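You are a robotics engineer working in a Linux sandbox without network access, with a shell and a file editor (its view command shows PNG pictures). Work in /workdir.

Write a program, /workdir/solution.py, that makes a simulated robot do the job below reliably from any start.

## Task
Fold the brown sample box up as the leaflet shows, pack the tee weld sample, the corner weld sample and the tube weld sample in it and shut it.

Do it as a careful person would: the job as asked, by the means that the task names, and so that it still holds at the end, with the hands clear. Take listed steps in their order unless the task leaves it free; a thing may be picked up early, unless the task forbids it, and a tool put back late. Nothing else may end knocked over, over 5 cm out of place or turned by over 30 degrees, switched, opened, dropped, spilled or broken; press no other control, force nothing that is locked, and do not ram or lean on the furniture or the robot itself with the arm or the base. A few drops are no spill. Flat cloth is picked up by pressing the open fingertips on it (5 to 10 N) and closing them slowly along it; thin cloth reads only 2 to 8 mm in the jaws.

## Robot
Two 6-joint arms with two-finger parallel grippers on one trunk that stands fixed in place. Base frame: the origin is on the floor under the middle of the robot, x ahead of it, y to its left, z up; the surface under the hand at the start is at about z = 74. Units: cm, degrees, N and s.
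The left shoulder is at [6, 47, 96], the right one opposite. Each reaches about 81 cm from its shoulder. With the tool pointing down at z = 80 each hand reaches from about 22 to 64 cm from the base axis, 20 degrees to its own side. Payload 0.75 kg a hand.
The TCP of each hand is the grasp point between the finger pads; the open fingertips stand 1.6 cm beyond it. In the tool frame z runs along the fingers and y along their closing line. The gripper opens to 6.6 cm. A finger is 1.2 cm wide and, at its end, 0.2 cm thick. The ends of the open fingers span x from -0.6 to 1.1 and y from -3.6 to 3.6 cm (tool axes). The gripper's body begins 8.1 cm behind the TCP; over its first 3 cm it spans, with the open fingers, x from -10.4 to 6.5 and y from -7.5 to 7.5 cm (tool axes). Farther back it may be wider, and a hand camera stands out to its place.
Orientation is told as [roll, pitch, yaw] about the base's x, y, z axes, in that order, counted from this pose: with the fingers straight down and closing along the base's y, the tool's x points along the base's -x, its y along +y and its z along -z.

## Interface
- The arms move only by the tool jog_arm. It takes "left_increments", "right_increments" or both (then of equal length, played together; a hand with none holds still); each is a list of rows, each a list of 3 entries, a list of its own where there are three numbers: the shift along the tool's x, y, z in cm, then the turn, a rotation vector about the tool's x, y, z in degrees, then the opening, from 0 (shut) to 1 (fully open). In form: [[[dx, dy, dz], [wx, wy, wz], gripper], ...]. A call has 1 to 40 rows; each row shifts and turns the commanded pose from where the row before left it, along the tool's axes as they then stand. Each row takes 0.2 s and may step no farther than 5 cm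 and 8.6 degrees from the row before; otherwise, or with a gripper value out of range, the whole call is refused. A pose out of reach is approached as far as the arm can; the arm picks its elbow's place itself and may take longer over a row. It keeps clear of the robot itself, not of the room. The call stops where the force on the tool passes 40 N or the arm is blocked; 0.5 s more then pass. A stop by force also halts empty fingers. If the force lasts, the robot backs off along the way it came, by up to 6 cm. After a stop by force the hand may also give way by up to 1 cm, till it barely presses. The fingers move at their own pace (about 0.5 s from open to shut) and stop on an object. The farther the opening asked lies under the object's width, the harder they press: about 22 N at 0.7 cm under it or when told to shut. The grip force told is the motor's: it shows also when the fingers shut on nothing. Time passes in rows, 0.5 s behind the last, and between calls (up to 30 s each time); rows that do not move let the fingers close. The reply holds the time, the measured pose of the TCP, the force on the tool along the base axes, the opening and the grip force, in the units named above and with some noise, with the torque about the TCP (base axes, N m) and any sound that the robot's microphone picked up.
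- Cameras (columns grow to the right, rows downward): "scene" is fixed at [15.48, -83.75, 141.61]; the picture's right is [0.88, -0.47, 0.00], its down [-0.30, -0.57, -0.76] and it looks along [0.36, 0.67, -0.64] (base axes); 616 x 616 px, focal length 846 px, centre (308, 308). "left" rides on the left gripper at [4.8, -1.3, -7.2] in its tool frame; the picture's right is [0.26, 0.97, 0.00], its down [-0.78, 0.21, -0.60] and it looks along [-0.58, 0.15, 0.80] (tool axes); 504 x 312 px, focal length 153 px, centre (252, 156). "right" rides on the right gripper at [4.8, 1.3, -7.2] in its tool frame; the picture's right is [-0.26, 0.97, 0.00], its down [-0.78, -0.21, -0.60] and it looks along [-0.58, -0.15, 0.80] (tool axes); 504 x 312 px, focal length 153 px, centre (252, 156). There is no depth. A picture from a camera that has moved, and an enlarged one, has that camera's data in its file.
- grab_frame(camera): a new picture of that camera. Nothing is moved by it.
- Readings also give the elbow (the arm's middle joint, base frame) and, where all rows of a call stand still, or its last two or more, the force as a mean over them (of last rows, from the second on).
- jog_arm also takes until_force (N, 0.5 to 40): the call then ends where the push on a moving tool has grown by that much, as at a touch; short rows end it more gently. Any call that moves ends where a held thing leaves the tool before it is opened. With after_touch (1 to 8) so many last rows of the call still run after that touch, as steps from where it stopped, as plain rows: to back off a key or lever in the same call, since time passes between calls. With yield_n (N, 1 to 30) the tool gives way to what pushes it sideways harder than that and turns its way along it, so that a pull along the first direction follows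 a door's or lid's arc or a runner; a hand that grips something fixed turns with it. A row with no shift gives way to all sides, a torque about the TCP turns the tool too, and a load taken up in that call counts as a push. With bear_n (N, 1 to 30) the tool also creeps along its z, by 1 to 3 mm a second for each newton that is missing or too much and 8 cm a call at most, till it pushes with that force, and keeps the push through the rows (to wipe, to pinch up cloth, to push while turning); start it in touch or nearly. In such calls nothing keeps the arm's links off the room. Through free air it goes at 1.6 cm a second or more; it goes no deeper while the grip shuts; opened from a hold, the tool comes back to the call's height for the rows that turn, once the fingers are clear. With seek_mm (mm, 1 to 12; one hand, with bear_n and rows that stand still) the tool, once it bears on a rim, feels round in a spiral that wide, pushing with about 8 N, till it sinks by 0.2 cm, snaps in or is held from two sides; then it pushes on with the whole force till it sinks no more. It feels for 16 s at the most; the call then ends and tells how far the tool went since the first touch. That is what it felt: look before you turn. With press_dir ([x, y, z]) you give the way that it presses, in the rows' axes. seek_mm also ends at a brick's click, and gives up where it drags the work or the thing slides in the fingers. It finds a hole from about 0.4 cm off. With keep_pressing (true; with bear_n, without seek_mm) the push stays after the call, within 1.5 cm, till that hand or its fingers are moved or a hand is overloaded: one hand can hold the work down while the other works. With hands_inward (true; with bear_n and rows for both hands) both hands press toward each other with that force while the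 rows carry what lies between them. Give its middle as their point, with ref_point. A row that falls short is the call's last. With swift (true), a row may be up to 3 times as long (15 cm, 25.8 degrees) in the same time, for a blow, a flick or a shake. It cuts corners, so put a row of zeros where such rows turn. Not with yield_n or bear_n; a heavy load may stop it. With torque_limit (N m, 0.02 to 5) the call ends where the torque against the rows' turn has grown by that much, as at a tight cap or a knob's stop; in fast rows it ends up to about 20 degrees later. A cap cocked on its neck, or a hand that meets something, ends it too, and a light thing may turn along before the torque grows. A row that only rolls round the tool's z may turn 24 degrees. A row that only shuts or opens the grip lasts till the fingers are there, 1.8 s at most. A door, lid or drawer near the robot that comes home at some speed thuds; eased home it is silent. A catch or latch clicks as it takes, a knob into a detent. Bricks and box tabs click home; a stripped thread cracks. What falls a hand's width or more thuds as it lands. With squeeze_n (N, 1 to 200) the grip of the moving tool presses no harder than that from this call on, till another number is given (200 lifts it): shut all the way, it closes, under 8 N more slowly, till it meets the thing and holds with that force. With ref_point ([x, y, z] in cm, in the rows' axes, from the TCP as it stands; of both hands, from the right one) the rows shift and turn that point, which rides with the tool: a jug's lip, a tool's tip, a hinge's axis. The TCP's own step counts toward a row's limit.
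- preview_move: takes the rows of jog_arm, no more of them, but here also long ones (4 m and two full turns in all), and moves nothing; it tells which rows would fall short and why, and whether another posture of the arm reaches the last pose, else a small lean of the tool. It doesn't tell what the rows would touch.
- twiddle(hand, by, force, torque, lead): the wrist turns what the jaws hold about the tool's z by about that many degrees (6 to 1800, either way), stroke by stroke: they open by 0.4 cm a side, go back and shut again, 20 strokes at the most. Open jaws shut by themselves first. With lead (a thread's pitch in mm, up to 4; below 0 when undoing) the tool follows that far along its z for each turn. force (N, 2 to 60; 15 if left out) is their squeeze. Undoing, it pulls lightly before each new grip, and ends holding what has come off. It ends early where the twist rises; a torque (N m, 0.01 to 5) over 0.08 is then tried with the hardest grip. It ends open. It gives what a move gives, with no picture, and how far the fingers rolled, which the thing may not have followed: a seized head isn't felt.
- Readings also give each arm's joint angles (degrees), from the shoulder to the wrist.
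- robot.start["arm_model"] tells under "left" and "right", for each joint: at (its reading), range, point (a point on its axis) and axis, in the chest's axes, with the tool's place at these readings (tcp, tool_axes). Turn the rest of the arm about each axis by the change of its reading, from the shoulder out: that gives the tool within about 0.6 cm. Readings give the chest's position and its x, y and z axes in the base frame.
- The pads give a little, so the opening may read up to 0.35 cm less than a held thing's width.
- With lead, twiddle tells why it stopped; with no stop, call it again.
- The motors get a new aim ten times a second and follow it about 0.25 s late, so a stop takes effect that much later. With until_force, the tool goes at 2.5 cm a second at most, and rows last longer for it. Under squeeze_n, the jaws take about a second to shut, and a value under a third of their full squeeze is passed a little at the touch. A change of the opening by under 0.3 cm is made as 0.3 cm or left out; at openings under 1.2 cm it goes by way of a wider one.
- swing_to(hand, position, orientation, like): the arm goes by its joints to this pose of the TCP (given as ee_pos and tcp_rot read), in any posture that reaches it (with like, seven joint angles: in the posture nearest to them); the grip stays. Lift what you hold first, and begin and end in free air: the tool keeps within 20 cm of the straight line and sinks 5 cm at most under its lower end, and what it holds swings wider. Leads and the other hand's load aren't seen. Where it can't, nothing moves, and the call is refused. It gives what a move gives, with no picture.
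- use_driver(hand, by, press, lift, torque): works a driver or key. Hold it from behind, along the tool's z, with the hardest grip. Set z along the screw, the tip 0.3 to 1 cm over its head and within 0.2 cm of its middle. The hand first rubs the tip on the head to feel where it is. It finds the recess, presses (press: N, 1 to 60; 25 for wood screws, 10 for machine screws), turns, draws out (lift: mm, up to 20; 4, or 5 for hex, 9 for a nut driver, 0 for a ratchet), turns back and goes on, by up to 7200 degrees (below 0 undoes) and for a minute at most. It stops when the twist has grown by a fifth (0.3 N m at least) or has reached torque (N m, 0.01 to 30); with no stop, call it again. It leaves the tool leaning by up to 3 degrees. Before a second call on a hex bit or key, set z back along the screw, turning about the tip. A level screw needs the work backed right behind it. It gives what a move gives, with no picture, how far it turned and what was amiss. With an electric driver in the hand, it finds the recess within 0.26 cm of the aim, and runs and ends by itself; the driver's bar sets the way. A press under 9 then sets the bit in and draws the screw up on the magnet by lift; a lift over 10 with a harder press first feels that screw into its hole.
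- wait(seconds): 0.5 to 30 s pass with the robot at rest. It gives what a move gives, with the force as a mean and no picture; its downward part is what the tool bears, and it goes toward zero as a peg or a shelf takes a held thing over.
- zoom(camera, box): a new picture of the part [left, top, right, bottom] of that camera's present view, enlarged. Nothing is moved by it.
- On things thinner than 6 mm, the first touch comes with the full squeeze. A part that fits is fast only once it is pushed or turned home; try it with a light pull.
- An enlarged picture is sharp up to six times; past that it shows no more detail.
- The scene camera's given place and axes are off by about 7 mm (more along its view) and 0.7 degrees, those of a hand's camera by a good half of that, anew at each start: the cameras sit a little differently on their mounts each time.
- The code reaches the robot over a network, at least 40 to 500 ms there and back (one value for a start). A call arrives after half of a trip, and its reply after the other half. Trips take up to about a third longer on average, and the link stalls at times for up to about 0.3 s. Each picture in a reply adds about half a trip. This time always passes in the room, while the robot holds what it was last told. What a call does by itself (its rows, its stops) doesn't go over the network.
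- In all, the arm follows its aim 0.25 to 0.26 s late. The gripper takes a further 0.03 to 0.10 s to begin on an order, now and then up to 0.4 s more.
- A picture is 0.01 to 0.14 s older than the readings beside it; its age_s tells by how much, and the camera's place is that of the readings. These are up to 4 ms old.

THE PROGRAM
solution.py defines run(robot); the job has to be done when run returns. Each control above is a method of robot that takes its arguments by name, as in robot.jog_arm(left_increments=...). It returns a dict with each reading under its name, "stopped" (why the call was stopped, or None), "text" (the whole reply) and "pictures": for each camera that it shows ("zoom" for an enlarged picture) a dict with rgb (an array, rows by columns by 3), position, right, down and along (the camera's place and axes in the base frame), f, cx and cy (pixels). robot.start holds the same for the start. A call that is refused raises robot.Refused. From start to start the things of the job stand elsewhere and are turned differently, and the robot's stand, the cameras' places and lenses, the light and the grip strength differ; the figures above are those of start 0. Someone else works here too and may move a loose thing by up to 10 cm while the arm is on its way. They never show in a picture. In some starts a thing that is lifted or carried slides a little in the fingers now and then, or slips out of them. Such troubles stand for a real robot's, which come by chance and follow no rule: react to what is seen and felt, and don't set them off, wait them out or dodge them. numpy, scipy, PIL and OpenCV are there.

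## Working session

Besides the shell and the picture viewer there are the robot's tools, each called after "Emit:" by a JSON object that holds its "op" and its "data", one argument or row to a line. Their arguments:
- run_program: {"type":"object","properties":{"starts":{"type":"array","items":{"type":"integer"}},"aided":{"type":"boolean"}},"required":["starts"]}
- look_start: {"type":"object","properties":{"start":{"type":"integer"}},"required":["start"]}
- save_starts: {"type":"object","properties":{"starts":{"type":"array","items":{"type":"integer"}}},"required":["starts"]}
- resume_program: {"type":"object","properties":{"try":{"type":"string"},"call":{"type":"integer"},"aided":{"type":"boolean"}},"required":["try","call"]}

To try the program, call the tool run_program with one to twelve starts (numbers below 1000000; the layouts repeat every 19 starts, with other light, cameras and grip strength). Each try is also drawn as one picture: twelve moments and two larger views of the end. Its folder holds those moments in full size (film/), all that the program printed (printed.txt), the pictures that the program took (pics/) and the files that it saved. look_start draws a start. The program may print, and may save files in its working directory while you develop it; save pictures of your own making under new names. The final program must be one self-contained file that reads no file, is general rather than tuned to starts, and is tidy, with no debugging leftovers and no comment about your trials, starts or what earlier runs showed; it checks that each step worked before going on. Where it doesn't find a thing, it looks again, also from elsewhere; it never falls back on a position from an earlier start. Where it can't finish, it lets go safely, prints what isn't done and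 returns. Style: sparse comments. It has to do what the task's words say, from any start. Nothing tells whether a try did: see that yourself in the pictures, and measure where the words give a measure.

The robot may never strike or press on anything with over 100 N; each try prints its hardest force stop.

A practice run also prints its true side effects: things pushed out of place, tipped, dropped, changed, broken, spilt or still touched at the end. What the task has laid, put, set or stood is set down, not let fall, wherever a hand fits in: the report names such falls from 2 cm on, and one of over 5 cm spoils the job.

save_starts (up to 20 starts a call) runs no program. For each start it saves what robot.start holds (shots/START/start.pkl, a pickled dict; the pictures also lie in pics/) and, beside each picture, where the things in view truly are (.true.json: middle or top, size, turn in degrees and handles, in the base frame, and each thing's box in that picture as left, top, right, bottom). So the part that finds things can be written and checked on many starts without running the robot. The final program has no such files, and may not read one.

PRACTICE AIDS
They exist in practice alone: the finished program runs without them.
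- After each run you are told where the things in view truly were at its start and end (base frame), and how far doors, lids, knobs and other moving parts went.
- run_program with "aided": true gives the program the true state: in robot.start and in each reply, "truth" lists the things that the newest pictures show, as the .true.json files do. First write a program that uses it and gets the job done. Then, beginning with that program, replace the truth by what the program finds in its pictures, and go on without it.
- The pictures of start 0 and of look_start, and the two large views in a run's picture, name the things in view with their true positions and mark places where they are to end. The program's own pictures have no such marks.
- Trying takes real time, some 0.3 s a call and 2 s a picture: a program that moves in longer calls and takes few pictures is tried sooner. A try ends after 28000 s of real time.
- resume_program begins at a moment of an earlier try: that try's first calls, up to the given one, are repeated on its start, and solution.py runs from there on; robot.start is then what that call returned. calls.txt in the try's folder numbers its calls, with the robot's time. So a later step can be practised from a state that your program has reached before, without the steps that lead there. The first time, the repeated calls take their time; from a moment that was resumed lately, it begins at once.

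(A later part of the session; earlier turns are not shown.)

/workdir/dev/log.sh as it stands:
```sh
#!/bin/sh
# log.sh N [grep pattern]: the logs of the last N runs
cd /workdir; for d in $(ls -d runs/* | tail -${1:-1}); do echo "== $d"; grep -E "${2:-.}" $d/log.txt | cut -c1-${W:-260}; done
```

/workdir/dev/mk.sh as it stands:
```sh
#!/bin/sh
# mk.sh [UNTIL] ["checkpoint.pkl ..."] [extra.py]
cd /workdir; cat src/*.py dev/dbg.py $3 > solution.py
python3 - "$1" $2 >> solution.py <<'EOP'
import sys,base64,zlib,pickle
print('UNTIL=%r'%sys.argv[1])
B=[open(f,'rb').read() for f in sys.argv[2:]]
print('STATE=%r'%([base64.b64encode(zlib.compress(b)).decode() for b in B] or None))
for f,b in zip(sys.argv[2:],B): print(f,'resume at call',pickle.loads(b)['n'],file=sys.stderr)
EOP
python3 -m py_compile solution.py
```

```bash
cd /workdir; W=200 dev/log.sh 1 | grep -v "sample?" | sed 's/array//g'
```

```text
== runs/084_start13
CHECKPOINT carried #495 t=0 real 0
STEP pack the tee sample 0
transfer tee ('left', (((-5, 0.3, 90), [(-13.8, 7), (-9, 0.5)]), 0, (0, 0)))
  spotted #499 t=938 tee [ 32.9  27.  126. ] err[  0.    0.2 180. ]
  gap 0.22
  gap 0.22
  gap 0.22
  gap 0.22
  spotted #508 t=959 tee [31.4  2.1 58. ] err[  0.3   0.  181. ]
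STEP pack the corner sample 0
transfer corner ('left', (((0, 0.3, -270), [(-13.8, 24), (-13.8, 7), (-9, 0.5)]), 0, (0, 0)))
  spotted #512 t=968 corner [ 56.9  24.  160. ] err[0.1 0.5 0. ]
  gap 0.22
  gap 0.22
  gap 0.22
  gap 0.22
  spotted #521 t=991 tee [31.5  2.2 58. ] err[  0.4   0.1 181. ] corner [35.3 -1.1 56. ] err[ 0.4  0.  -1. ]
STEP pack the tube sample 0
transfer tube ('right', (((5, 0.3, 90), []), 180, (0, 0)))
  spotted #525 t=1000 tube [ 39.1 -32.7  82. ] err[ 0.   0.1 89. ]
  gap 2.38
  gap 2.38
  gap 2.38
  gap 2.38
  spotted #534 t=1019 tube [39.4 -3.7 58. ] err[ 0.4  0.1 90. ] tee [31.4  2.3 56. ] err[  0.3   0.2 179. ] corner [35.2 -0.9 56. ] err[ 0.3  0.2 -1. ]
CHECKPOINT pack_all #534 t=1019 real 53
STEP shut the lid 0
share ((2.664485570696792), 'right', (0, 20, -110), (180, 0))
  look #538 t=1024  391/9 bw=41/41 lw=104/97 rw=102/99 fl=65/64 [ 35.2  -1.  -33.4] err[ 0.1  0.3 -0.4]
  look #544 t=1042  340/0 bw=94/91 lid=62/64 lw=104/97 rw=101/99 fl=67/64 [ 35.2  -1.5 -32.6] err[ 0.3  0.2 -0.6]
  snap #545 t=1042 ready bw=94/91 lid=62/64 lw=104/97 rw=101/99 fl=67/64 [ 35.2  -1.5 -32.6] err[ 0.3  0.2 -0.6]
  snap #547 t=1048 pushed bw=94/83 lid=62/72 lw=104/97 rw=101 fl=67/104 [ 35.2  -1.5 -32.6] err[0.8 0.5 1.4]
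  snap #549 t=1052 in bw=94/86 lid=62/86 lw=104/96 rw=101 fl=67/99 [ 35.2  -1.5 -32.6] err[0.6 0.3 1.4]
  snap #552 t=1057 down bw=94/88 lid=62/96 lw=104/96 rw=101 fl=67/84 [ 35.2  -1.5 -32.6] err[0.5 0.3 1.4]
  look #557 t=1067  706/5 bw=92/87 lid=83/96 lw=104/96 rw=101/98 fl=58/84 [ 34.8  -1.6 -34.5] err[ 0.2  0.3 -0.5]
CHECKPOINT shut_lid #559 t=1074 real 95
DONE #559 t=1074
```

View /workdir/runs/084_start13/film.png

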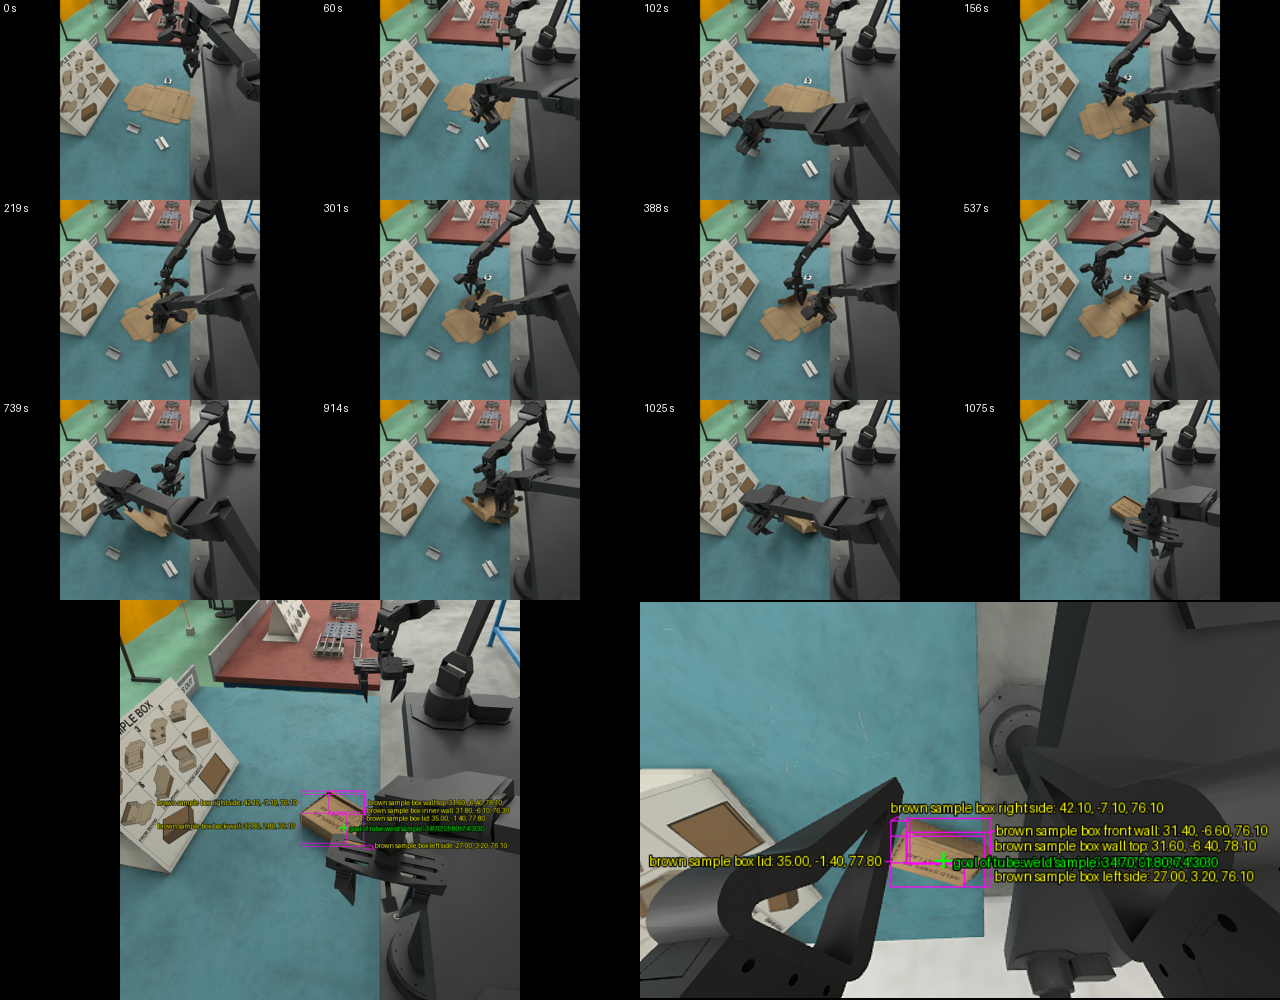

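```bash
cd /workdir
dev/mk.sh ""
```

```text
(no output)
```

Emit:
{"op": "run_program", "data": {
  "starts": [19,20,21,23,27,28,29,31],
  "aided": true
}}

```text
start 19: the program ran to its end; ended at 2 s after 2 calls; force stops 0; side effects: none; picture: runs/085_start19/film.png
truly, at the start (base frame, cm): brown sample box middle [51.7, -21.9, 74.1], turned 146.0 degrees; tee weld sample middle [28.5, -13.5, 75.0], turned 110.0 degrees; brown sample box inside top [51.6, -22.1, 74.3], turned 146.0 degrees; corner weld sample middle [38.0, 8.0, 75.0], turned 0.0 degrees; tube weld sample middle [26.1, -36.3, 75.0], turned -33.0 degrees; brown sample box lid flap middle [39.8, -39.7, 74.1], turned to 0.0 degrees (shut 90.0, open 0.0); brown sample box right lid wing middle [35.0, -28.7, 74.1], turned to 0.0 degrees (shut 90.0, open 0.0); brown sample box lid middle [43.5, -34.1, 74.1], turned to -0.0 degrees (shut 90.0, open 0.0); brown sample box right back ear middle [38.3, -22.0, 74.1], turned to 0.0 degrees (shut 90.0, open 0.0); brown sample box back wall middle [47.4, -28.2, 74.1], turned to -0.0 degrees (shut 90.0, open 0.0); brown sample box left lid wing middle [51.7, -40.0, 74.1], turned to 0.0 degrees (shut 90.0, open 0.0); brown sample box right front ear middle [46.8, -9.3, 74.1], turned to -0.0 degrees (shut 90.0, open 0.0); brown sample box right side middle [42.5, -15.7, 74.1], turned to 0.0 degrees (shut 90.0, open 0.0); brown sample box left back ear middle [56.7, -34.4, 74.1], turned to 0.0 degrees (shut 90.0, open 0.0); brown sample box wall top middle [57.2, -13.7, 74.1], turned to -0.0 degrees (shut 90.0, open 0.0); brown sample box inner wall middle [58.5, -11.8, 74.1], turned to 0.0 degrees (shut 90.0, open 0.0)
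truly, at the end (base frame, cm): brown sample box middle [51.7, -21.9, 74.1], turned 146.0 degrees; tee weld sample middle [28.5, -13.5, 75.0], turned 110.0 degrees; brown sample box inside top [51.6, -22.1, 74.3], turned 146.0 degrees; corner weld sample middle [38.0, 8.0, 75.0], turned 0.0 degrees; tube weld sample middle [26.1, -36.3, 75.0], turned -33.0 degrees; brown sample box lid flap middle [39.8, -39.7, 74.1], turned to 0.0 degrees (shut 90.0, open 0.0); brown sample box right lid wing middle [35.0, -28.7, 74.1], turned to 0.0 degrees (shut 90.0, open 0.0); brown sample box lid middle [43.5, -34.1, 74.1], turned to -0.0 degrees (shut 90.0, open 0.0); brown sample box right back ear middle [38.3, -22.0, 74.1], turned to 0.0 degrees (shut 90.0, open 0.0); brown sample box back wall middle [47.4, -28.2, 74.1], turned to -0.0 degrees (shut 90.0, open 0.0); brown sample box left lid wing middle [51.7, -40.0, 74.1], turned to 0.0 degrees (shut 90.0, open 0.0); brown sample box right front ear middle [46.8, -9.3, 74.1], turned to -0.0 degrees (shut 90.0, open 0.0); brown sample box right side middle [42.5, -15.7, 74.1], turned to 0.0 degrees (shut 90.0, open 0.0); brown sample box left back ear middle [56.7, -34.4, 74.1], turned to 0.0 degrees (shut 90.0, open 0.0); brown sample box wall top middle [57.2, -13.7, 74.1], turned to -0.0 degrees (shut 90.0, open 0.0); brown sample box inner wall middle [58.5, -11.8, 74.1], turned to 0.0 degrees (shut 90.0, open 0.0)
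truly, parts that move: brown sample box lid flap turns from 90 (shut) to 0 (open) degrees: 0 at the start, 0 to 0 on the way, 0 at the end; brown sample box right lid wing turns from 90 (shut) to 0 (open) degrees: 0 at the start, 0 to 0 on the way, 0 at the end; brown sample box lid turns from 90 (shut) to 0 (open) degrees: -0 at the start, -0 to -0 on the way, -0 at the end; brown sample box right back ear turns from 90 (shut) to 0 (open) degrees: 0 at the start, 0 to 0 on the way, 0 at the end; brown sample box back wall turns from 90 (shut) to 0 (open) degrees: -0 at the start, -0 to -0 on the way, -0 at the end; brown sample box left lid wing turns from 90 (shut) to 0 (open) degrees: 0 at the start, 0 to 0 on the way, 0 at the end; brown sample box right front ear turns from 90 (shut) to 0 (open) degrees: -0 at the start, -0 to -0 on the way, -0 at the end; brown sample box right side turns from 90 (shut) to 0 (open) degrees: 0 at the start, 0 to 0 on the way, 0 at the end

start 20: the program ran to its end; ended at 565 s after 340 calls; force stops 1, the hardest at 40 N; side effects: none; picture: runs/085_start20/film.png
truly, at the start (base frame, cm): brown sample box middle [37.8, 7.5, 74.1], turned -41.0 degrees; tee weld sample middle [42.0, 33.8, 75.0], turned -104.0 degrees; brown sample box inside top [37.9, 7.7, 74.3], turned -41.0 degrees; corner weld sample middle [32.4, 24.4, 75.0], turned 0.0 degrees; tube weld sample middle [49.0, -17.0, 75.0], turned 41.0 degrees; sample box leaflet middle [61.2, 42.3, 87.3], turned -31.0 degrees; brown sample box left lid wing middle [40.0, 25.5, 74.1], turned to 0.0 degrees (shut 90.0, open 0.0); brown sample box inner wall middle [29.8, -1.6, 74.1], turned to 0.0 degrees (shut 90.0, open 0.0); brown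 sample box wall top middle [31.3, 0.1, 74.1], turned to -0.0 degrees (shut 90.0, open 0.0); brown sample box front wall middle [32.8, 1.8, 74.1], turned to -0.0 degrees (shut 90.0, open 0.0); brown sample box left back ear middle [34.4, 20.5, 74.1], turned to 0.0 degrees (shut 90.0, open 0.0); brown sample box right front ear middle [41.1, -5.6, 74.1], turned to -0.0 degrees (shut 90.0, open 0.0); brown sample box lid flap middle [51.8, 23.7, 74.1], turned to 0.0 degrees (shut 90.0, open 0.0); brown sample box lid middle [47.5, 18.6, 74.1], turned to -0.0 degrees (shut 90.0, open 0.0); brown sample box left front ear middle [24.3, 9.0, 74.1], turned to -0.0 degrees (shut 90.0, open 0.0); brown sample box right side middle [46.2, 0.2, 74.1], turned to 0.0 degrees (shut 90.0, open 0.0)
truly, at the end (base frame, cm): brown sample box middle [31.5, 4.1, 74.2], turned 58.0 degrees; tee weld sample middle [35.8, 36.6, 75.0], turned -105.0 degrees; brown sample box inside top [31.4, 4.2, 74.3], turned 58.0 degrees; corner weld sample middle [26.7, 27.6, 75.0], turned 0.0 degrees; tube weld sample middle [49.0, -17.0, 75.0], turned 41.0 degrees; brown sample box right lid wing middle [24.1, 20.6, 74.2], turned to 0.4 degrees (shut 90.0, open 0.0); brown sample box right back ear middle [31.7, 14.3, 77.1], turned to 93.3 degrees (shut 90.0, open 0.0); brown sample box right side middle [37.0, 13.0, 75.6], turned to 48.7 degrees (shut 90.0, open 0.0); brown sample box lid middle [19.0, 11.9, 74.2], turned to -0.2 degrees (shut 90.0, open 0.0); brown sample box lid flap middle [13.3, 15.4, 74.2], turned to 0.0 degrees (shut 90.0, open 0.0); brown sample box back wall middle [25.0, 8.1, 74.2], turned to -0.1 degrees (shut 90.0, open 0.0); brown sample box right front ear middle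 [40.6, 8.7, 77.2], turned to 89.5 degrees (shut 90.0, open 0.0); brown sample box left front ear middle [32.3, -4.2, 76.0], turned to 96.8 degrees (shut 90.0, open 0.0); brown sample box left side middle [26.8, -3.6, 76.1], turned to 91.8 degrees (shut 90.0, open 0.0); brown sample box inner wall middle [39.0, -0.5, 79.3], turned to 8.3 degrees (shut 90.0, open 0.0); brown sample box left back ear middle [23.6, 0.9, 76.0], turned to 98.2 degrees (shut 90.0, open 0.0)
truly, parts that move: brown sample box left lid wing turns from 90 (shut) to 0 (open) degrees: 0 at the start, 0 to 0.4 on the way, 0.4 at the end; brown sample box inner wall turns from 90 (shut) to 0 (open) degrees: 0 at the start, -1.7 to 21.4 on the way, 8.3 at the end; brown sample box wall top turns from 90 (shut) to 0 (open) degrees: -0 at the start, -1 to 89.9 on the way, 38.7 at the end; brown sample box front wall turns from 90 (shut) to 0 (open) degrees: -0 at the start, -0.2 to 91.2 on the way, 40.9 at the end; brown sample box left back ear turns from 90 (shut) to 0 (open) degrees: 0 at the start, -56.3 to 172 on the way, 98.2 at the end; brown sample box right front ear turns from 90 (shut) to 0 (open) degrees: -0 at the start, -57 to 172.1 on the way, 89.5 at the end; brown sample box lid flap turns from 90 (shut) to 0 (open) degrees: 0 at the start, 0 to 0.2 on the way, 0 at the end; brown sample box lid turns from 90 (shut) to 0 (open) degrees: -0 at the start, -0.5 to 0.2 on the way, -0.2 at the end

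start 21: the program ran to its end; ended at 634 s after 415 calls; force stops 0; side effects: none; picture: runs/085_start21/film.png
truly, at the start (base frame, cm): brown sample box middle [44.4, -2.5, 74.1], turned -20.0 degrees; tee weld sample middle [24.0, 7.6, 75.0], turned 24.0 degrees; brown sample box inside top [44.5, -2.4, 74.3], turned -20.0 degrees; corner weld sample middle [35.1, 26.5, 75.0], turned 74.0 degrees; tube weld sample middle [64.9, -13.8, 75.0], turned -152.0 degrees; brown sample box left lid wing middle [40.0, 15.0, 74.1], turned to 0.0 degrees (shut 90.0, open 0.0); brown sample box left back ear middle [36.5, 8.3, 74.1], turned to 0.0 degrees (shut 90.0, open 0.0); brown sample box lid middle [49.4, 11.4, 74.1], turned to -0.0 degrees (shut 90.0, open 0.0); brown sample box lid flap middle [51.6, 17.6, 74.1], turned to 0.0 degrees (shut 90.0, open 0.0); brown sample box left front ear middle [31.4, -6.1, 74.1], turned to -0.0 degrees (shut 90.0, open 0.0); brown sample box inner wall middle [40.4, -14.0, 74.1], turned to 0.0 degrees (shut 90.0, open 0.0); brown sample box wall top middle [41.1, -11.9, 74.1], turned to -0.0 degrees (shut 90.0, open 0.0); brown sample box front wall middle [41.9, -9.7, 74.1], turned to -0.0 degrees (shut 90.0, open 0.0); brown sample box back wall middle [47.0, 4.7, 74.1], turned to -0.0 degrees (shut 90.0, open 0.0); brown sample box left side middle [34.0, 1.2, 74.1], turned to 0.0 degrees (shut 90.0, open 0.0); brown sample box right front ear middle [52.3, -13.5, 74.1], turned to -0.0 degrees (shut 90.0, open 0.0)
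truly, at the end (base frame, cm): brown sample box middle [38.4, 0.3, 74.2], turned -34.0 degrees; tee weld sample middle [26.1, 21.8, 75.0], turned 16.0 degrees; brown sample box inside top [38.5, 0.5, 74.3], turned -34.0 degrees; corner weld sample middle [35.1, 26.5, 75.0], turned 74.0 degrees; tube weld sample middle [64.9, -13.8, 75.0], turned -152.0 degrees; brown sample box left side middle [30.9, 5.5, 76.1], turned to 90.8 degrees (shut 90.0, open 0.0); brown sample box left back ear middle [35.2, 11.7, 76.1], turned to 1.6 degrees (shut 90.0, open 0.0); brown sample box wall top middle [35.4, -4.1, 78.1], turned to 79.2 degrees (shut 90.0, open 0.0); brown sample box inner wall middle [35.6, -3.8, 76.3], turned to 99.6 degrees (shut 90.0, open 0.0); brown sample box front wall middle [35.2, -4.4, 76.1], turned to 89.3 degrees (shut 90.0, open 0.0); brown sample box back wall middle [42.7, 6.6, 74.2], turned to -0.6 degrees (shut 90.0, open 0.0); brown sample box left lid wing middle [38.5, 18.4, 74.6], turned to 1.4 degrees (shut 90.0, open 0.0); brown sample box right side middle [46.0, -4.8, 76.1], turned to 89.9 degrees (shut 90.0, open 0.0); brown sample box right back ear middle [47.1, 0.7, 76.1], turned to 92.6 degrees (shut 90.0, open 0.0); brown sample box lid middle [46.7, 12.5, 74.6], turned to 5.1 degrees (shut 90.0, open 0.0); brown sample box lid flap middle [50.5, 17.9, 75.1], turned to 0.6 degrees (shut 90.0, open 0.0)
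truly, parts that move: brown sample box left lid wing turns from 90 (shut) to 0 (open) degrees: 0 at the start, 0 to 1.6 on the way, 1.4 at the end; brown sample box left back ear turns from 90 (shut) to 0 (open) degrees: 0 at the start, -64.5 to 4 on the way, 1.6 at the end; brown sample box lid turns from 90 (shut) to 0 (open) degrees: -0 at the start, -0.3 to 17.2 on the way, 5.1 at the end; brown sample box lid flap turns from 90 (shut) to 0 (open) degrees: 0 at the start, 0 to 0.8 on the way, 0.6 at the end; brown sample box left front ear turns from 90 (shut) to 0 (open) degrees: -0 at the start, -64.6 to 170.1 on the way, 89.5 at the end; brown sample box inner wall turns from 90 (shut) to 0 (open) degrees: 0 at the start, -0.8 to 110.6 on the way, 99.6 at the end; brown sample box wall top turns from 90 (shut) to 0 (open) degrees: -0 at the start, -0 to 97.8 on the way, 79.2 at the end; brown sample box front wall turns from 90 (shut) to 0 (open) degrees: -0 at the start, -9.1 to 91.8 on the way, 89.3 at the end

start 23: the program ran to its end; ended at 591 s after 374 calls; force stops 0; side effects: none; picture: runs/085_start23/film.png
truly, at the start (base frame, cm): brown sample box middle [45.5, 8.6, 74.1], turned 157.0 degrees; tee weld sample middle [31.3, 31.0, 75.0], turned 63.0 degrees; brown sample box inside top [45.4, 8.4, 74.3], turned 157.0 degrees; corner weld sample middle [28.4, 18.1, 75.0], turned 101.0 degrees; tube weld sample middle [48.2, -16.7, 75.0], turned -86.0 degrees; brown sample box right lid wing middle [30.3, -1.2, 74.1], turned to 0.0 degrees (shut 90.0, open 0.0); brown sample box lid flap middle [37.1, -11.1, 74.1], turned to 0.0 degrees (shut 90.0, open 0.0); brown sample box lid middle [39.7, -4.9, 74.1], turned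 to -0.0 degrees (shut 90.0, open 0.0); brown sample box right back ear middle [32.3, 6.0, 74.1], turned to 0.0 degrees (shut 90.0, open 0.0); sample box leaflet middle [58.8, 41.5, 87.3], turned -24.0 degrees; brown sample box back wall middle [42.5, 1.6, 74.1], turned to -0.0 degrees (shut 90.0, open 0.0); brown sample box right front ear middle [38.3, 20.1, 74.1], turned to -0.0 degrees (shut 90.0, open 0.0); brown sample box inner wall middle [50.3, 19.8, 74.1], turned to 0.0 degrees (shut 90.0, open 0.0); brown sample box wall top middle [49.4, 17.7, 74.1], turned to -0.0 degrees (shut 90.0, open 0.0); brown sample box right side middle [35.3, 13.0, 74.1], turned to 0.0 degrees (shut 90.0, open 0.0); brown sample box left lid wing middle [48.9, -9.1, 74.1], turned to 0.0 degrees (shut 90.0, open 0.0)
truly, at the end (base frame, cm): brown sample box middle [34.2, -12.0, 74.2], turned -53.0 degrees; tee weld sample middle [31.3, 31.0, 75.0], turned 63.0 degrees; brown sample box inside top [34.4, -11.9, 74.4], turned -53.0 degrees; corner weld sample middle [30.1, 50.6, 75.0], turned 100.0 degrees; tube weld sample middle [50.8, -24.1, 75.0], turned -86.0 degrees; brown sample box right front ear middle [34.7, -25.0, 75.2], turned to -33.9 degrees (shut 90.0, open 0.0); brown sample box inner wall middle [24.6, -19.3, 72.8], turned to -0.0 degrees (shut 90.0, open 0.0); brown sample box right side middle [39.7, -19.5, 76.0], turned to 87.4 degrees (shut 90.0, open 0.0); brown sample box wall top middle [26.4, -18.0, 73.1], turned to -0.0 degrees (shut 90.0, open 0.0); brown sample box front wall middle [28.2, -16.6, 73.4], turned to -0.9 degrees (shut 90.0, open 0.0); brown sample box right back ear middle [46.1, -16.2, 76.7], turned to -34.1 degrees (shut 90.0, open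 0.0); brown sample box left front ear middle [22.0, -8.2, 75.6], turned to -37.1 degrees (shut 90.0, open 0.0); brown sample box left side middle [28.6, -5.0, 76.3], turned to 92.6 degrees (shut 90.0, open 0.0); brown sample box back wall middle [40.3, -7.4, 74.8], turned to -7.9 degrees (shut 90.0, open 0.0); sample box leaflet middle [58.8, 41.5, 87.3], turned -24.0 degrees; brown sample box left lid wing middle [40.0, 5.0, 74.8], turned to 4.6 degrees (shut 90.0, open 0.0)
truly, parts that move: brown sample box right lid wing turns from 90 (shut) to 0 (open) degrees: 0 at the start, 0 to 0.5 on the way, 0.4 at the end; brown sample box lid flap turns from 90 (shut) to 0 (open) degrees: 0 at the start, 0 to 0.6 on the way, 0.6 at the end; brown sample box lid turns from 90 (shut) to 0 (open) degrees: -0 at the start, -0.8 to 0.3 on the way, -0.4 at the end; brown sample box right back ear turns from 90 (shut) to 0 (open) degrees: 0 at the start, -69.8 to 0.4 on the way, -34.1 at the end; brown sample box back wall turns from 90 (shut) to 0 (open) degrees: -0 at the start, -9.3 to 0.5 on the way, -7.9 at the end; brown sample box right front ear turns from 90 (shut) to 0 (open) degrees: -0 at the start, -69.9 to 0.2 on the way, -33.9 at the end; brown sample box inner wall turns from 90 (shut) to 0 (open) degrees: 0 at the start, 0 to 0 on the way, -0 at the end; brown sample box wall top turns from 90 (shut) to 0 (open) degrees: -0 at the start, -0 to -0 on the way, -0 at the end

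start 27: the program ran to its end; ended at 436 s after 319 calls; force stops 0; side effects: none; picture: runs/085_start27/film.png
truly, at the start (base frame, cm): brown sample box middle [36.2, -3.8, 74.1], turned -35.0 degrees; tee weld sample middle [39.6, 24.8, 75.0], turned -35.0 degrees; brown sample box inside top [36.3, -3.6, 74.3], turned -35.0 degrees; corner weld sample middle [23.7, 20.0, 75.0], turned 99.0 degrees; tube weld sample middle [62.7, -18.0, 75.0], turned 59.0 degrees; brown sample box left lid wing middle [36.6, 14.3, 74.1], turned to 0.0 degrees (shut 90.0, open 0.0); brown sample box left back ear middle [31.5, 8.8, 74.1], turned to 0.0 degrees (shut 90.0, open 0.0); brown sample box left side middle [27.1, 2.7, 74.1], turned to 0.0 degrees (shut 90.0, open 0.0); brown sample box lid middle [44.7, 8.2, 74.1], turned to -0.0 degrees (shut 90.0, open 0.0); brown sample box back wall middle [40.6, 2.5, 74.1], turned to -0.0 degrees (shut 90.0, open 0.0); brown sample box inner wall middle [29.1, -13.7, 74.1], turned to -0.0 degrees (shut 90.0, open 0.0); brown sample box wall top middle [30.4, -11.8, 74.1], turned to -0.0 degrees (shut 90.0, open 0.0); brown sample box front wall middle [31.7, -10.0, 74.1], turned to -0.0 degrees (shut 90.0, open 0.0); brown sample box lid flap middle [48.6, 13.7, 74.1], turned to 0.0 degrees (shut 90.0, open 0.0); brown sample box left front ear middle [22.6, -3.7, 74.1], turned to -0.0 degrees (shut 90.0, open 0.0); brown sample box right front ear middle [40.7, -16.5, 74.1], turned to -0.0 degrees (shut 90.0, open 0.0)
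truly, at the end (base frame, cm): brown sample box middle [32.8, -5.5, 74.1], turned -42.0 degrees; tee weld sample middle [33.0, 27.2, 75.0], turned -35.0 degrees; brown sample box inside top [32.9, -5.4, 74.3], turned -42.0 degrees; corner weld sample middle [23.7, 20.0, 75.0], turned 99.0 degrees; tube weld sample middle [62.7, -18.0, 75.0], turned 59.0 degrees; brown sample box right front ear middle [34.2, -14.0, 76.1], turned to 89.5 degrees (shut 90.0, open 0.0); brown sample box left lid wing middle [34.2, 10.3, 80.4], turned to 53.8 degrees (shut 90.0, open 0.0); brown sample box wall top middle [29.2, -9.5, 78.1], turned to 79.1 degrees (shut 90.0, open 0.0); brown sample box front wall middle [29.0, -9.8, 76.1], turned to 89.3 degrees (shut 90.0, open 0.0); brown sample box inner wall middle [29.5, -9.2, 76.3], turned to 99.7 degrees (shut 90.0, open 0.0); brown sample box right side middle [39.6, -11.7, 76.1], turned to 89.7 degrees (shut 90.0, open 0.0); brown sample box lid flap middle [45.3, 8.3, 83.0], turned to 0.2 degrees (shut 90.0, open 0.0); brown sample box right back ear middle [41.5, -6.2, 76.1], turned to 90.7 degrees (shut 90.0, open 0.0); brown sample box lid middle [41.6, 4.2, 79.3], turned to -1.8 degrees (shut 90.0, open 0.0); brown sample box left back ear middle [31.2, 3.0, 76.0], turned to 91.6 degrees (shut 90.0, open 0.0); brown sample box left side middle [26.0, 0.5, 76.1], turned to 91.8 degrees (shut 90.0, open 0.0)
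truly, parts that move: brown sample box left lid wing turns from 90 (shut) to 0 (open) degrees: 0 at the start, 0 to 104.8 on the way, 53.8 at the end; brown sample box left back ear turns from 90 (shut) to 0 (open) degrees: 0 at the start, -71.7 to 172 on the way, 91.6 at the end; brown sample box left side turns from 90 (shut) to 0 (open) degrees: 0 at the start, 0 to 158 on the way, 91.8 at the end; brown sample box lid turns from 90 (shut) to 0 (open) degrees: -0 at the start, -1.9 to 2.8 on the way, -1.8 at the end; brown sample box back wall turns from 90 (shut) to 0 (open) degrees: -0 at the start, -0.3 to 73 on the way, 35.7 at the end; brown sample box inner wall turns from 90 (shut) to 0 (open) degrees: -0 at the start, -0.1 to 110.1 on the way, 99.7 at the end; brown sample box wall top turns from 90 (shut) to 0 (open) degrees: -0 at the start, -0 to 97.7 on the way, 79.1 at the end; brown sample box front wall turns from 90 (shut) to 0 (open) degrees: -0 at the start, -0.1 to 91.1 on the way, 89.3 at the end

start 28: the program ran to its end; ended at 932 s after 674 calls; force stops 0; side effects: none; picture: runs/085_start28/film.png
truly, at the start (base frame, cm): brown sample box middle [44.8, -20.1, 74.1], turned 95.0 degrees; tee weld sample middle [27.0, -5.0, 75.0], turned 18.0 degrees; brown sample box inside top [44.6, -20.1, 74.3], turned 95.0 degrees; corner weld sample middle [36.0, 11.4, 75.0], turned -135.0 degrees; tube weld sample middle [27.6, -45.2, 75.0], turned -143.0 degrees; brown sample box left lid wing middle [30.7, -31.4, 74.1], turned to 0.0 degrees (shut 90.0, open 0.0); brown sample box left back ear middle [38.2, -31.8, 74.1], turned to 0.0 degrees (shut 90.0, open 0.0); brown sample box right back ear middle [36.3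, -9.7, 74.1], turned to 0.0 degrees (shut 90.0, open 0.0); brown sample box right side middle [43.9, -9.0, 74.1], turned to 0.0 degrees (shut 90.0, open 0.0); brown sample box left side middle [45.7, -31.2, 74.1], turned to 0.0 degrees (shut 90.0, open 0.0); brown sample box right lid wing middle [29.0, -11.3, 74.1], turned to 0.0 degrees (shut 90.0, open 0.0); brown sample box lid middle [30.1, -21.4, 74.1], turned to -0.0 degrees (shut 90.0, open 0.0); brown sample box back wall middle [37.2, -20.8, 74.1], turned to -0.0 degrees (shut 90.0, open 0.0); brown sample box lid flap middle [23.5, -21.9, 74.1], turned to 0.0 degrees (shut 90.0, open 0.0); brown sample box right front ear middle [51.6, -8.4, 74.1], turned to -0.0 degrees (shut 90.0, open 0.0); brown sample box left front ear middle [53.4, -30.5, 74.1], turned to -0.0 degrees (shut 90.0, open 0.0)
truly, at the end (base frame, cm): brown sample box middle [34.3, -1.9, 74.1], turned -39.0 degrees; brown sample box inside top [34.4, -1.8, 74.3], turned -39.0 degrees; brown sample box wall top middle [30.9, -6.0, 78.1], turned to 79.6 degrees (shut 90.0, open 0.0); brown sample box front wall middle [30.7, -6.3, 76.1], turned to 89.3 degrees (shut 90.0, open 0.0); brown sample box inner wall middle [31.1, -5.7, 76.3], turned to 99.1 degrees (shut 90.0, open 0.0); brown sample box right side middle [41.3, -7.7, 76.1], turned to 91.1 degrees (shut 90.0, open 0.0); brown sample box right lid wing middle [41.3, -7.0, 76.5], turned to 92.9 degrees (shut 90.0, open 0.0); brown sample box left side middle [27.3, 3.9, 76.1], turned to 92.0 degrees (shut 90.0, open 0.0); brown sample box lid middle [34.7, -1.3, 77.9], turned to 94.5 degrees (shut 90.0, open 0.0); brown sample box back wall middle [38.0, 2.6, 76.1], turned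 to 86.9 degrees (shut 90.0, open 0.0)
truly, parts that move: brown sample box left lid wing turns from 90 (shut) to 0 (open) degrees: 0 at the start, 0 to 172 on the way, 94.1 at the end; brown sample box left back ear turns from 90 (shut) to 0 (open) degrees: 0 at the start, -59.2 to 172.1 on the way, 103.3 at the end; brown sample box right back ear turns from 90 (shut) to 0 (open) degrees: 0 at the start, -71.8 to 170.2 on the way, 98.8 at the end; brown sample box right side turns from 90 (shut) to 0 (open) degrees: 0 at the start, 0 to 158.8 on the way, 91.1 at the end; brown sample box left side turns from 90 (shut) to 0 (open) degrees: 0 at the start, 0 to 154.1 on the way, 92 at the end; brown sample box right lid wing turns from 90 (shut) to 0 (open) degrees: 0 at the start, 0 to 172 on the way, 92.9 at the end; brown sample box lid turns from 90 (shut) to 0 (open) degrees: -0 at the start, -2.8 to 96.1 on the way, 94.5 at the end; brown sample box back wall turns from 90 (shut) to 0 (open) degrees: -0 at the start, -0.3 to 90.9 on the way, 86.9 at the end

start 29: the program ran to its end; ended at 420 s after 275 calls; force stops 0; side effects: none; picture: runs/085_start29/film.png
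truly, at the start (base frame, cm): brown sample box middle [40.6, 12.9, 74.1], turned -64.0 degrees; tee weld sample middle [35.9, 34.5, 75.0], turned 124.0 degrees; brown sample box inside top [40.7, 13.0, 74.3], turned -64.0 degrees; corner weld sample middle [24.6, 31.6, 75.0], turned -96.0 degrees; tube weld sample middle [52.8, -5.5, 75.0], turned -95.0 degrees; brown sample box inner wall middle [29.6, 7.6, 74.1], turned to 0.0 degrees (shut 90.0, open 0.0); brown sample box wall top middle [31.6, 8.6, 74.1], turned to -0.0 degrees (shut 90.0, open 0.0); brown sample box front wall middle [33.7, 9.6, 74.1], turned to -0.0 degrees (shut 90.0, open 0.0); brown sample box right front ear middle [38.4, -0.5, 74.1], turned to -0.0 degrees (shut 90.0, open 0.0); brown sample box right side middle [45.4, 2.9, 74.1], turned to 0.0 degrees (shut 90.0, open 0.0); brown sample box left front ear middle [28.8, 19.5, 74.1], turned to -0.0 degrees (shut 90.0, open 0.0); brown sample box left side middle [35.7, 22.9, 74.1], turned to 0.0 degrees (shut 90.0, open 0.0); brown sample box back wall middle [47.4, 16.2, 74.1], turned to -0.0 degrees (shut 90.0, open 0.0); brown sample box right back ear middle [52.2, 6.2, 74.1], turned to 0.0 degrees (shut 90.0, open 0.0); brown sample box left back ear middle [42.5, 26.2, 74.1], turned to 0.0 degrees (shut 90.0, open 0.0); brown sample box lid middle [53.8, 19.3, 74.1], turned to -0.0 degrees (shut 90.0, open 0.0)
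truly, at the end (base frame, cm): brown sample box middle [38.6, -10.0, 74.2], turned -57.0 degrees; tee weld sample middle [35.9, 34.5, 75.0], turned 124.0 degrees; brown sample box inside top [38.8, -9.9, 74.3], turned -57.0 degrees; corner weld sample middle [24.6, 31.6, 75.0], turned -96.0 degrees; tube weld sample middle [53.3, -18.3, 75.0], turned -33.0 degrees; brown sample box right front ear middle [38.1, -22.9, 75.9], turned to -32.7 degrees (shut 90.0, open 0.0); brown sample box inner wall middle [28.4, -16.6, 73.8], turned to -0.0 degrees (shut 90.0, open 0.0); brown sample box wall top middle [30.3, -15.4, 73.9], turned to -0.0 degrees (shut 90.0, open 0.0); brown sample box front wall middle [32.2, -14.1, 74.0], turned to -1.5 degrees (shut 90.0, open 0.0); brown sample box right side middle [43.6, -17.8, 76.1], turned to 88.0 degrees (shut 90.0, open 0.0); brown sample box left front ear middle [26.8, -5.7, 76.0], turned to -22.4 degrees (shut 90.0, open 0.0); brown sample box right back ear middle [50.3, -14.9, 76.1], turned to -32.7 degrees (shut 90.0, open 0.0); brown sample box left side middle [33.6, -2.3, 76.2], turned to 89.1 degrees (shut 90.0, open 0.0); brown sample box left lid wing middle [45.7, 6.6, 74.3], turned to 0.2 degrees (shut 90.0, open 0.0); brown sample box left back ear middle [40.0, 1.7, 76.3], turned to 2.9 degrees (shut 90.0, open 0.0); sample box leaflet middle [62.1, 42.7, 87.3], turned -39.0 degrees
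truly, parts that move: brown sample box inner wall turns from 90 (shut) to 0 (open) degrees: 0 at the start, 0 to 0 on the way, -0 at the end; brown sample box wall top turns from 90 (shut) to 0 (open) degrees: -0 at the start, -0 to -0 on the way, -0 at the end; brown sample box front wall turns from 90 (shut) to 0 (open) degrees: -0 at the start, -2 to 0.3 on the way, -1.5 at the end; brown sample box right front ear turns from 90 (shut) to 0 (open) degrees: -0 at the start, -67.6 to 0.1 on the way, -32.7 at the end; brown sample box right side turns from 90 (shut) to 0 (open) degrees: 0 at the start, 0 to 157.7 on the way, 88 at the end; brown sample box left front ear turns from 90 (shut) to 0 (open) degrees: -0 at the start, -43.8 to 0.3 on the way, -22.4 at the end; brown sample box left side turns from 90 (shut) to 0 (open) degrees: 0 at the start, 0 to 150.3 on the way, 89.1 at the end; brown sample box back wall turns from 90 (shut) to 0 (open) degrees: -0 at the start, -2.4 to -0 on the way, -1.1 at the end

start 31: the program ran to its end; ended at 917 s after 542 calls; force stops 0; side effects: none; picture: runs/085_start31/film.png
truly, at the start (base frame, cm): brown sample box middle [46.5, -2.7, 74.1], turned 75.0 degrees; tee weld sample middle [27.7, 23.3, 75.0], turned -3.0 degrees; brown sample box inside top [46.3, -2.7, 74.3], turned 75.0 degrees; corner weld sample middle [43.9, 33.5, 75.0], turned -1.0 degrees; tube weld sample middle [29.0, -13.8, 75.0], turned 9.0 degrees; brown sample box right lid wing middle [34.6, 10.9, 74.1], turned to 0.0 degrees (shut 90.0, open 0.0); brown sample box right back ear middle [42.0, 9.9, 74.1], turned to 0.0 degrees (shut 90.0, open 0.0); brown sample box left back ear middle [36.3, -11.5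, 74.1], turned to 0.0 degrees (shut 90.0, open 0.0); brown sample box left lid wing middle [29.4, -8.6, 74.1], turned to 0.0 degrees (shut 90.0, open 0.0); brown sample box right side middle [49.3, 8.0, 74.1], turned to 0.0 degrees (shut 90.0, open 0.0); brown sample box left side middle [43.6, -13.5, 74.1], turned to 0.0 degrees (shut 90.0, open 0.0); brown sample box back wall middle [39.1, -0.8, 74.1], turned to -0.0 degrees (shut 90.0, open 0.0); brown sample box lid middle [32.2, 1.1, 74.1], turned to -0.0 degrees (shut 90.0, open 0.0); brown sample box lid flap middle [25.8, 2.8, 74.1], turned to 0.0 degrees (shut 90.0, open 0.0); brown sample box left front ear middle [51.1, -15.4, 74.1], turned to -0.0 degrees (shut 90.0, open 0.0); brown sample box right front ear middle [56.8, 6.0, 74.1], turned to -0.0 degrees (shut 90.0, open 0.0)
truly, at the end (base frame, cm): brown sample box middle [34.5, -2.7, 74.1], turned -36.0 degrees; brown sample box inside top [34.6, -2.6, 74.3], turned -36.0 degrees; brown sample box wall top middle [31.4, -7.0, 78.1], turned to 77.3 degrees (shut 90.0, open 0.0); brown sample box front wall middle [31.2, -7.3, 76.1], turned to 89.4 degrees (shut 90.0, open 0.0); brown sample box inner wall middle [31.6, -6.7, 76.3], turned to 101.4 degrees (shut 90.0, open 0.0); brown sample box lid flap middle [31.9, -6.4, 75.9], turned to 82.8 degrees (shut 90.0, open 0.0); brown sample box left back ear middle [32.1, 5.7, 76.0], turned to 89.4 degrees (shut 90.0, open 0.0); brown sample box right side middle [41.9, -8.0, 76.1], turned to 92.0 degrees (shut 90.0, open 0.0); brown sample box left lid wing middle [27.9, 2.8, 76.3], turned to 94.1 degrees (shut 90.0, open 0.0); brown sample box left side middle [27.1, 2.6, 76.1], turned to 92.0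 degrees (shut 90.0, open 0.0); brown sample box lid middle [34.9, -2.1, 77.7], turned to 96.6 degrees (shut 90.0, open 0.0); brown sample box back wall middle [37.9, 2.0, 76.1], turned to 87.1 degrees (shut 90.0, open 0.0)
truly, parts that move: brown sample box right lid wing turns from 90 (shut) to 0 (open) degrees: 0 at the start, 0 to 172 on the way, 96.8 at the end; brown sample box right back ear turns from 90 (shut) to 0 (open) degrees: 0 at the start, -68.6 to 172 on the way, 106.8 at the end; brown sample box left back ear turns from 90 (shut) to 0 (open) degrees: 0 at the start, -51.1 to 172 on the way, 89.4 at the end; brown sample box left lid wing turns from 90 (shut) to 0 (open) degrees: 0 at the start, 0 to 171.4 on the way, 94.1 at the end; brown sample box right side turns from 90 (shut) to 0 (open) degrees: 0 at the start, 0 to 157.8 on the way, 92 at the end; brown sample box left side turns from 90 (shut) to 0 (open) degrees: 0 at the start, 0 to 152 on the way, 92 at the end; brown sample box back wall turns from 90 (shut) to 0 (open) degrees: -0 at the start, -0.3 to 90.8 on the way, 87.1 at the end; brown sample box lid turns from 90 (shut) to 0 (open) degrees: -0 at the start, -4 to 96.6 on the way, 96.6 at the end
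```

```bash
cd /workdir; W=170 dev/log.sh 8 'TROUBLE|GAVE|CRASH|DONE|thud' | sed 's/array//g'
```

```text
== runs/085_start19
TROUBLE survey there is no free way for the hands
GAVE UP there is no free way for the hands
== runs/085_start20
TROUBLE lock the front wall a hand was stopped: stopped in row 10 (right hand): the force on the tool passed its limit at 40 N (the readings are from after the stop); the
TROUBLE lock the front wall the box is not to be seen as it should be
TROUBLE in recovery the box is not to be seen as it should be
GAVE UP could not lock the front wall
== runs/085_start21
TROUBLE put the tee sample aside a hand was stopped: stopped in row 11 (left hand): the held thing left the tool; the commanded pose is now the measured one
TROUBLE fold an ear in the box is not to be seen as it should be
GAVE UP could not raise the back wall
== runs/085_start23
TROUBLE fold an ear in the box is not to be seen as it should be
TROUBLE fold an ear in the box is not to be seen as it should be
TROUBLE fold an ear in the box is not to be seen as it should be
TROUBLE fold an ear in the box is not to be seen as it should be
GAVE UP could not fold an ear in
== runs/085_start27
TROUBLE fold the wings and the flap the hands cannot get at the box
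TROUBLE fold the wings and the flap the hands cannot get at the box
TROUBLE fold the wings and the flap the hands cannot get at the box
TROUBLE fold the wings and the flap the hands cannot get at the box
GAVE UP could not fold the wings and the flap
== runs/085_start28
TROUBLE bring the box within reach the box does not come to its place
DONE #674 t=932
== runs/085_start29
TROUBLE fold an ear in the box is not to be seen as it should be
TROUBLE fold an ear in the box is not to be seen as it should be
TROUBLE fold an ear in the box is not to be seen as it should be
TROUBLE fold an ear in the box is not to be seen as it should be
GAVE UP could not fold an ear in
== runs/085_start31
TROUBLE raise the back wall the box is not to be seen as it should be
TROUBLE fold the wings and the flap the box is not to be seen as it should be
TROUBLE fold the wings and the flap the box is not to be seen as it should be
TROUBLE fold the wings and the flap the box is not to be seen as it should be
TROUBLE fold the wings and the flap the box is not to be seen as it should be
DONE #542 t=916
```

```bash
cd /workdir && cat > dev/lg.sh <<'EOF'
#!/bin/sh
# lg.sh RUN_START 'from pattern' [lines]: a tidy piece of one log
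cd /workdir; sed -n "/$2/,\$p" runs/$1/log.txt | grep -vE "${X:-sample\?|  gap|misses}" | sed -E 's/array//g; s/([0-9]\.[0-9]{2})[0-9]+/\1/g; s/ +/ /g; s/[()]//g' | head -${3:-30} | cut -c1-${W:-190}
EOF
chmod +x dev/lg.sh; dev/lg.sh 085_start19 . 8; echo; dev/lg.sh 085_start23 'CHECKPOINT prepare' 26; echo;  dev/lg.sh 085_start29 'CHECKPOINT prepare' 22
```

```text
leaflet [ 0.95 72. -17.5 74. -99. ]
TROUBLE survey there is no free way for the hands
GAVE UP there is no free way for the hands
 snap #2 t=0 [ 51. -21.5 144. ] err[-0.7 0.4 -2. ]

CHECKPOINT prepare #166 t=237 real 208
STEP fold a side up 0
share 2.89, 'right', Plane9.15, -1, 10,, -6, 0, 40, -60, 315
 look #170 t=243 275/69 [ 37.4 -4.7 316.2] err[0.3 0.2 0.2]
table 0.04 0.5 edge [3.92 0.07]
 snap #178 t=261 lifted rs=0/4 [ 37.2 -4.4 316.2] err[0.2 0.3 0.2]
 look #182 t=263 239/47 rs=4/4 [ 37.2 -4.4 316.5] err[0.2 0.3 0.5]
STEP fold a side up 1
share 2.89, 'right', Plane9.15, -1, 10,, -6, 0, 40, -60, 315
 look #186 t=265 237/53 rs=4/4 [ 37.2 -4.4 316.4] err[0.2 0.3 0.4]
table 0.08 0.5 edge [3.88 0.06]
 snap #192 t=279 lifted rs=4/86 [ 37.1 -4.3 316.4] err[0.2 0.3 0.4]
 look #196 t=281 209/75 rs=51/44 [ 37.2 -4.4 316.5] err[0.3 0.2 0.5]
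 snap #202 t=295 peak 155.56 12 rs=51/158 rfe=0/-70 rbe=0/-70 [ 37.2 -4.3 316.5] err[0.3 0.2 0.5]
 look #208 t=315 262/66 rs=94/90 rfe=-34/-34 rbe=-34/-34 [ 37.2 -4.3 316.9] err[0.3 0.2 0.9]
STEP fold a side up 0
share 1.46, 'left', Plane-9.15, 1, 0,, 3, 0, 40, -30, 45
 look #213 t=324 347/38 rs=92/90 rfe=-35/-34 rbe=-37/-34 [ 37.2 -4.3 316.6] err[0.2 0.2 0.6]
table 0.1 0.5 edge [4.22 0.13]
 snap #221 t=342 lifted ls=0/39 rs=92/88 rfe=-35/-34 rbe=-37/-34 [ 38.1 -5.7 316.6] err[ 0.3 -0.2 0.6]
 look #225 t=344 330/47 ls=16/15 rs=91/88 rfe=-36/-34 rbe=-38/-34 [ 38.1 -5.4 316.2] err[0.3 0.2 0.2]
 snap #230 t=356 peak 155.81 10 ls=16/159 rs=91/88 lfe=0/-73 rfe=-36/-34 lbe=0/-73 rbe=-38/-34 [ 38.2 -5.5 316.2] err[0.3 0.1 0.2]
 look #236 t=376 344/33 ls=93/92 rs=89/88 lfe=-27/-38 rfe=-36/-34 lbe=-38/-38 rbe=-38/-34 [ 38.1 -5.5 316.2] err[0.2 0.2 0.2]
CHECKPOINT sides #236 t=376 real 305
STEP fold an ear in 0
share 3.0, 'left', 1, 15, 6, -9, 12, -90, 0

CHECKPOINT prepare #96 t=128 real 119
STEP fold a side up 0
share 2.89, 'right', Plane9.15, -1, 10,, -6, 0, 40, -60, 315
 look #100 t=134 297/85 [ 37.4 -5.4 -41.7] err[0.2 0.3 0.3]
table -0.01 0.5 edge [ 4.12 -0.02]
 snap #108 t=150 lifted rs=0/58 [ 36.9 -4.9 -41.7] err[0. 0.4 0.3]
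 look #112 t=152 239/60 rs=25/26 [ 37.1 -4.9 -41.6] err[0.2 0.4 0.4]
 snap #119 t=166 peak 154.18 14 rs=25/158 rfe=0/-68 rbe=0/-68 [ 37. -4.9 -41.6] err[0.2 0.4 0.4]
 look #125 t=185 265/68 rs=93/89 rfe=-23/-33 rbe=-35/-33 [ 37.1 -4.9 -41.4] err[0.2 0.4 0.6]
STEP fold a side up 0
share 1.56, 'left', Plane-9.15, 1, 0,, 3, 0, 40, -30, 45
 look #130 t=193 335/55 rs=94/89 rfe=-23/-33 rbe=-38/-33 [ 37.1 -4.9 -41.5] err[0.2 0.4 0.5]
table 0.13 0.5 edge [4.12 0.1 ]
 snap #138 t=210 lifted ls=0/40 rs=94/89 rfe=-23/-33 rbe=-38/-33 [ 37.7 -6.2 -41.5] err[0.2 0. 1.5]
 look #142 t=212 297/86 ls=13/15 rs=92/89 rfe=-23/-33 rbe=-39/-33 [ 37.7 -5.8 -42.3] err[0.2 0.4 0.7]
 snap #146 t=221 peak 148.4 8 ls=13/149 rs=92/89 lfe=0/-36 rfe=-23/-33 lbe=0/-36 rbe=-39/-33 [ 37.9 -6. -42.3] err[ 0.2 0.5 -0.3]
 look #152 t=240 325/58 ls=86/89 rs=92/89 lfe=-20/-22 rfe=-23/-33 lbe=-21/-22 rbe=-39/-33 [ 38.1 -6.3 -41.1] err[0.3 0.3 0.9]
CHECKPOINT sides #152 t=240 real 193
STEP fold an ear in 0
share 2.60, 'left', 1, 15, 6, -9, 12, -90, 0
 look #157 t=247 336/51 ls=93/89 rs=90/89 lfe=-20/-22 rfe=-28/-33 lbe=-22/-22 rbe=-38/-33 [ 38. -6.4 -41.2] err[0.3 0.2 0.8]
 snap #162 t=259 flat ls=93/89 rs=90/88 lfe=-20/-22 rfe=-28/-33 lbe=-22/-18 rbe=-38/-33 fw=0/-2 bw=0/-2 [ 37. -7.7 -41.2] err[-2.4 1.8 12.8] TILT 8
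```

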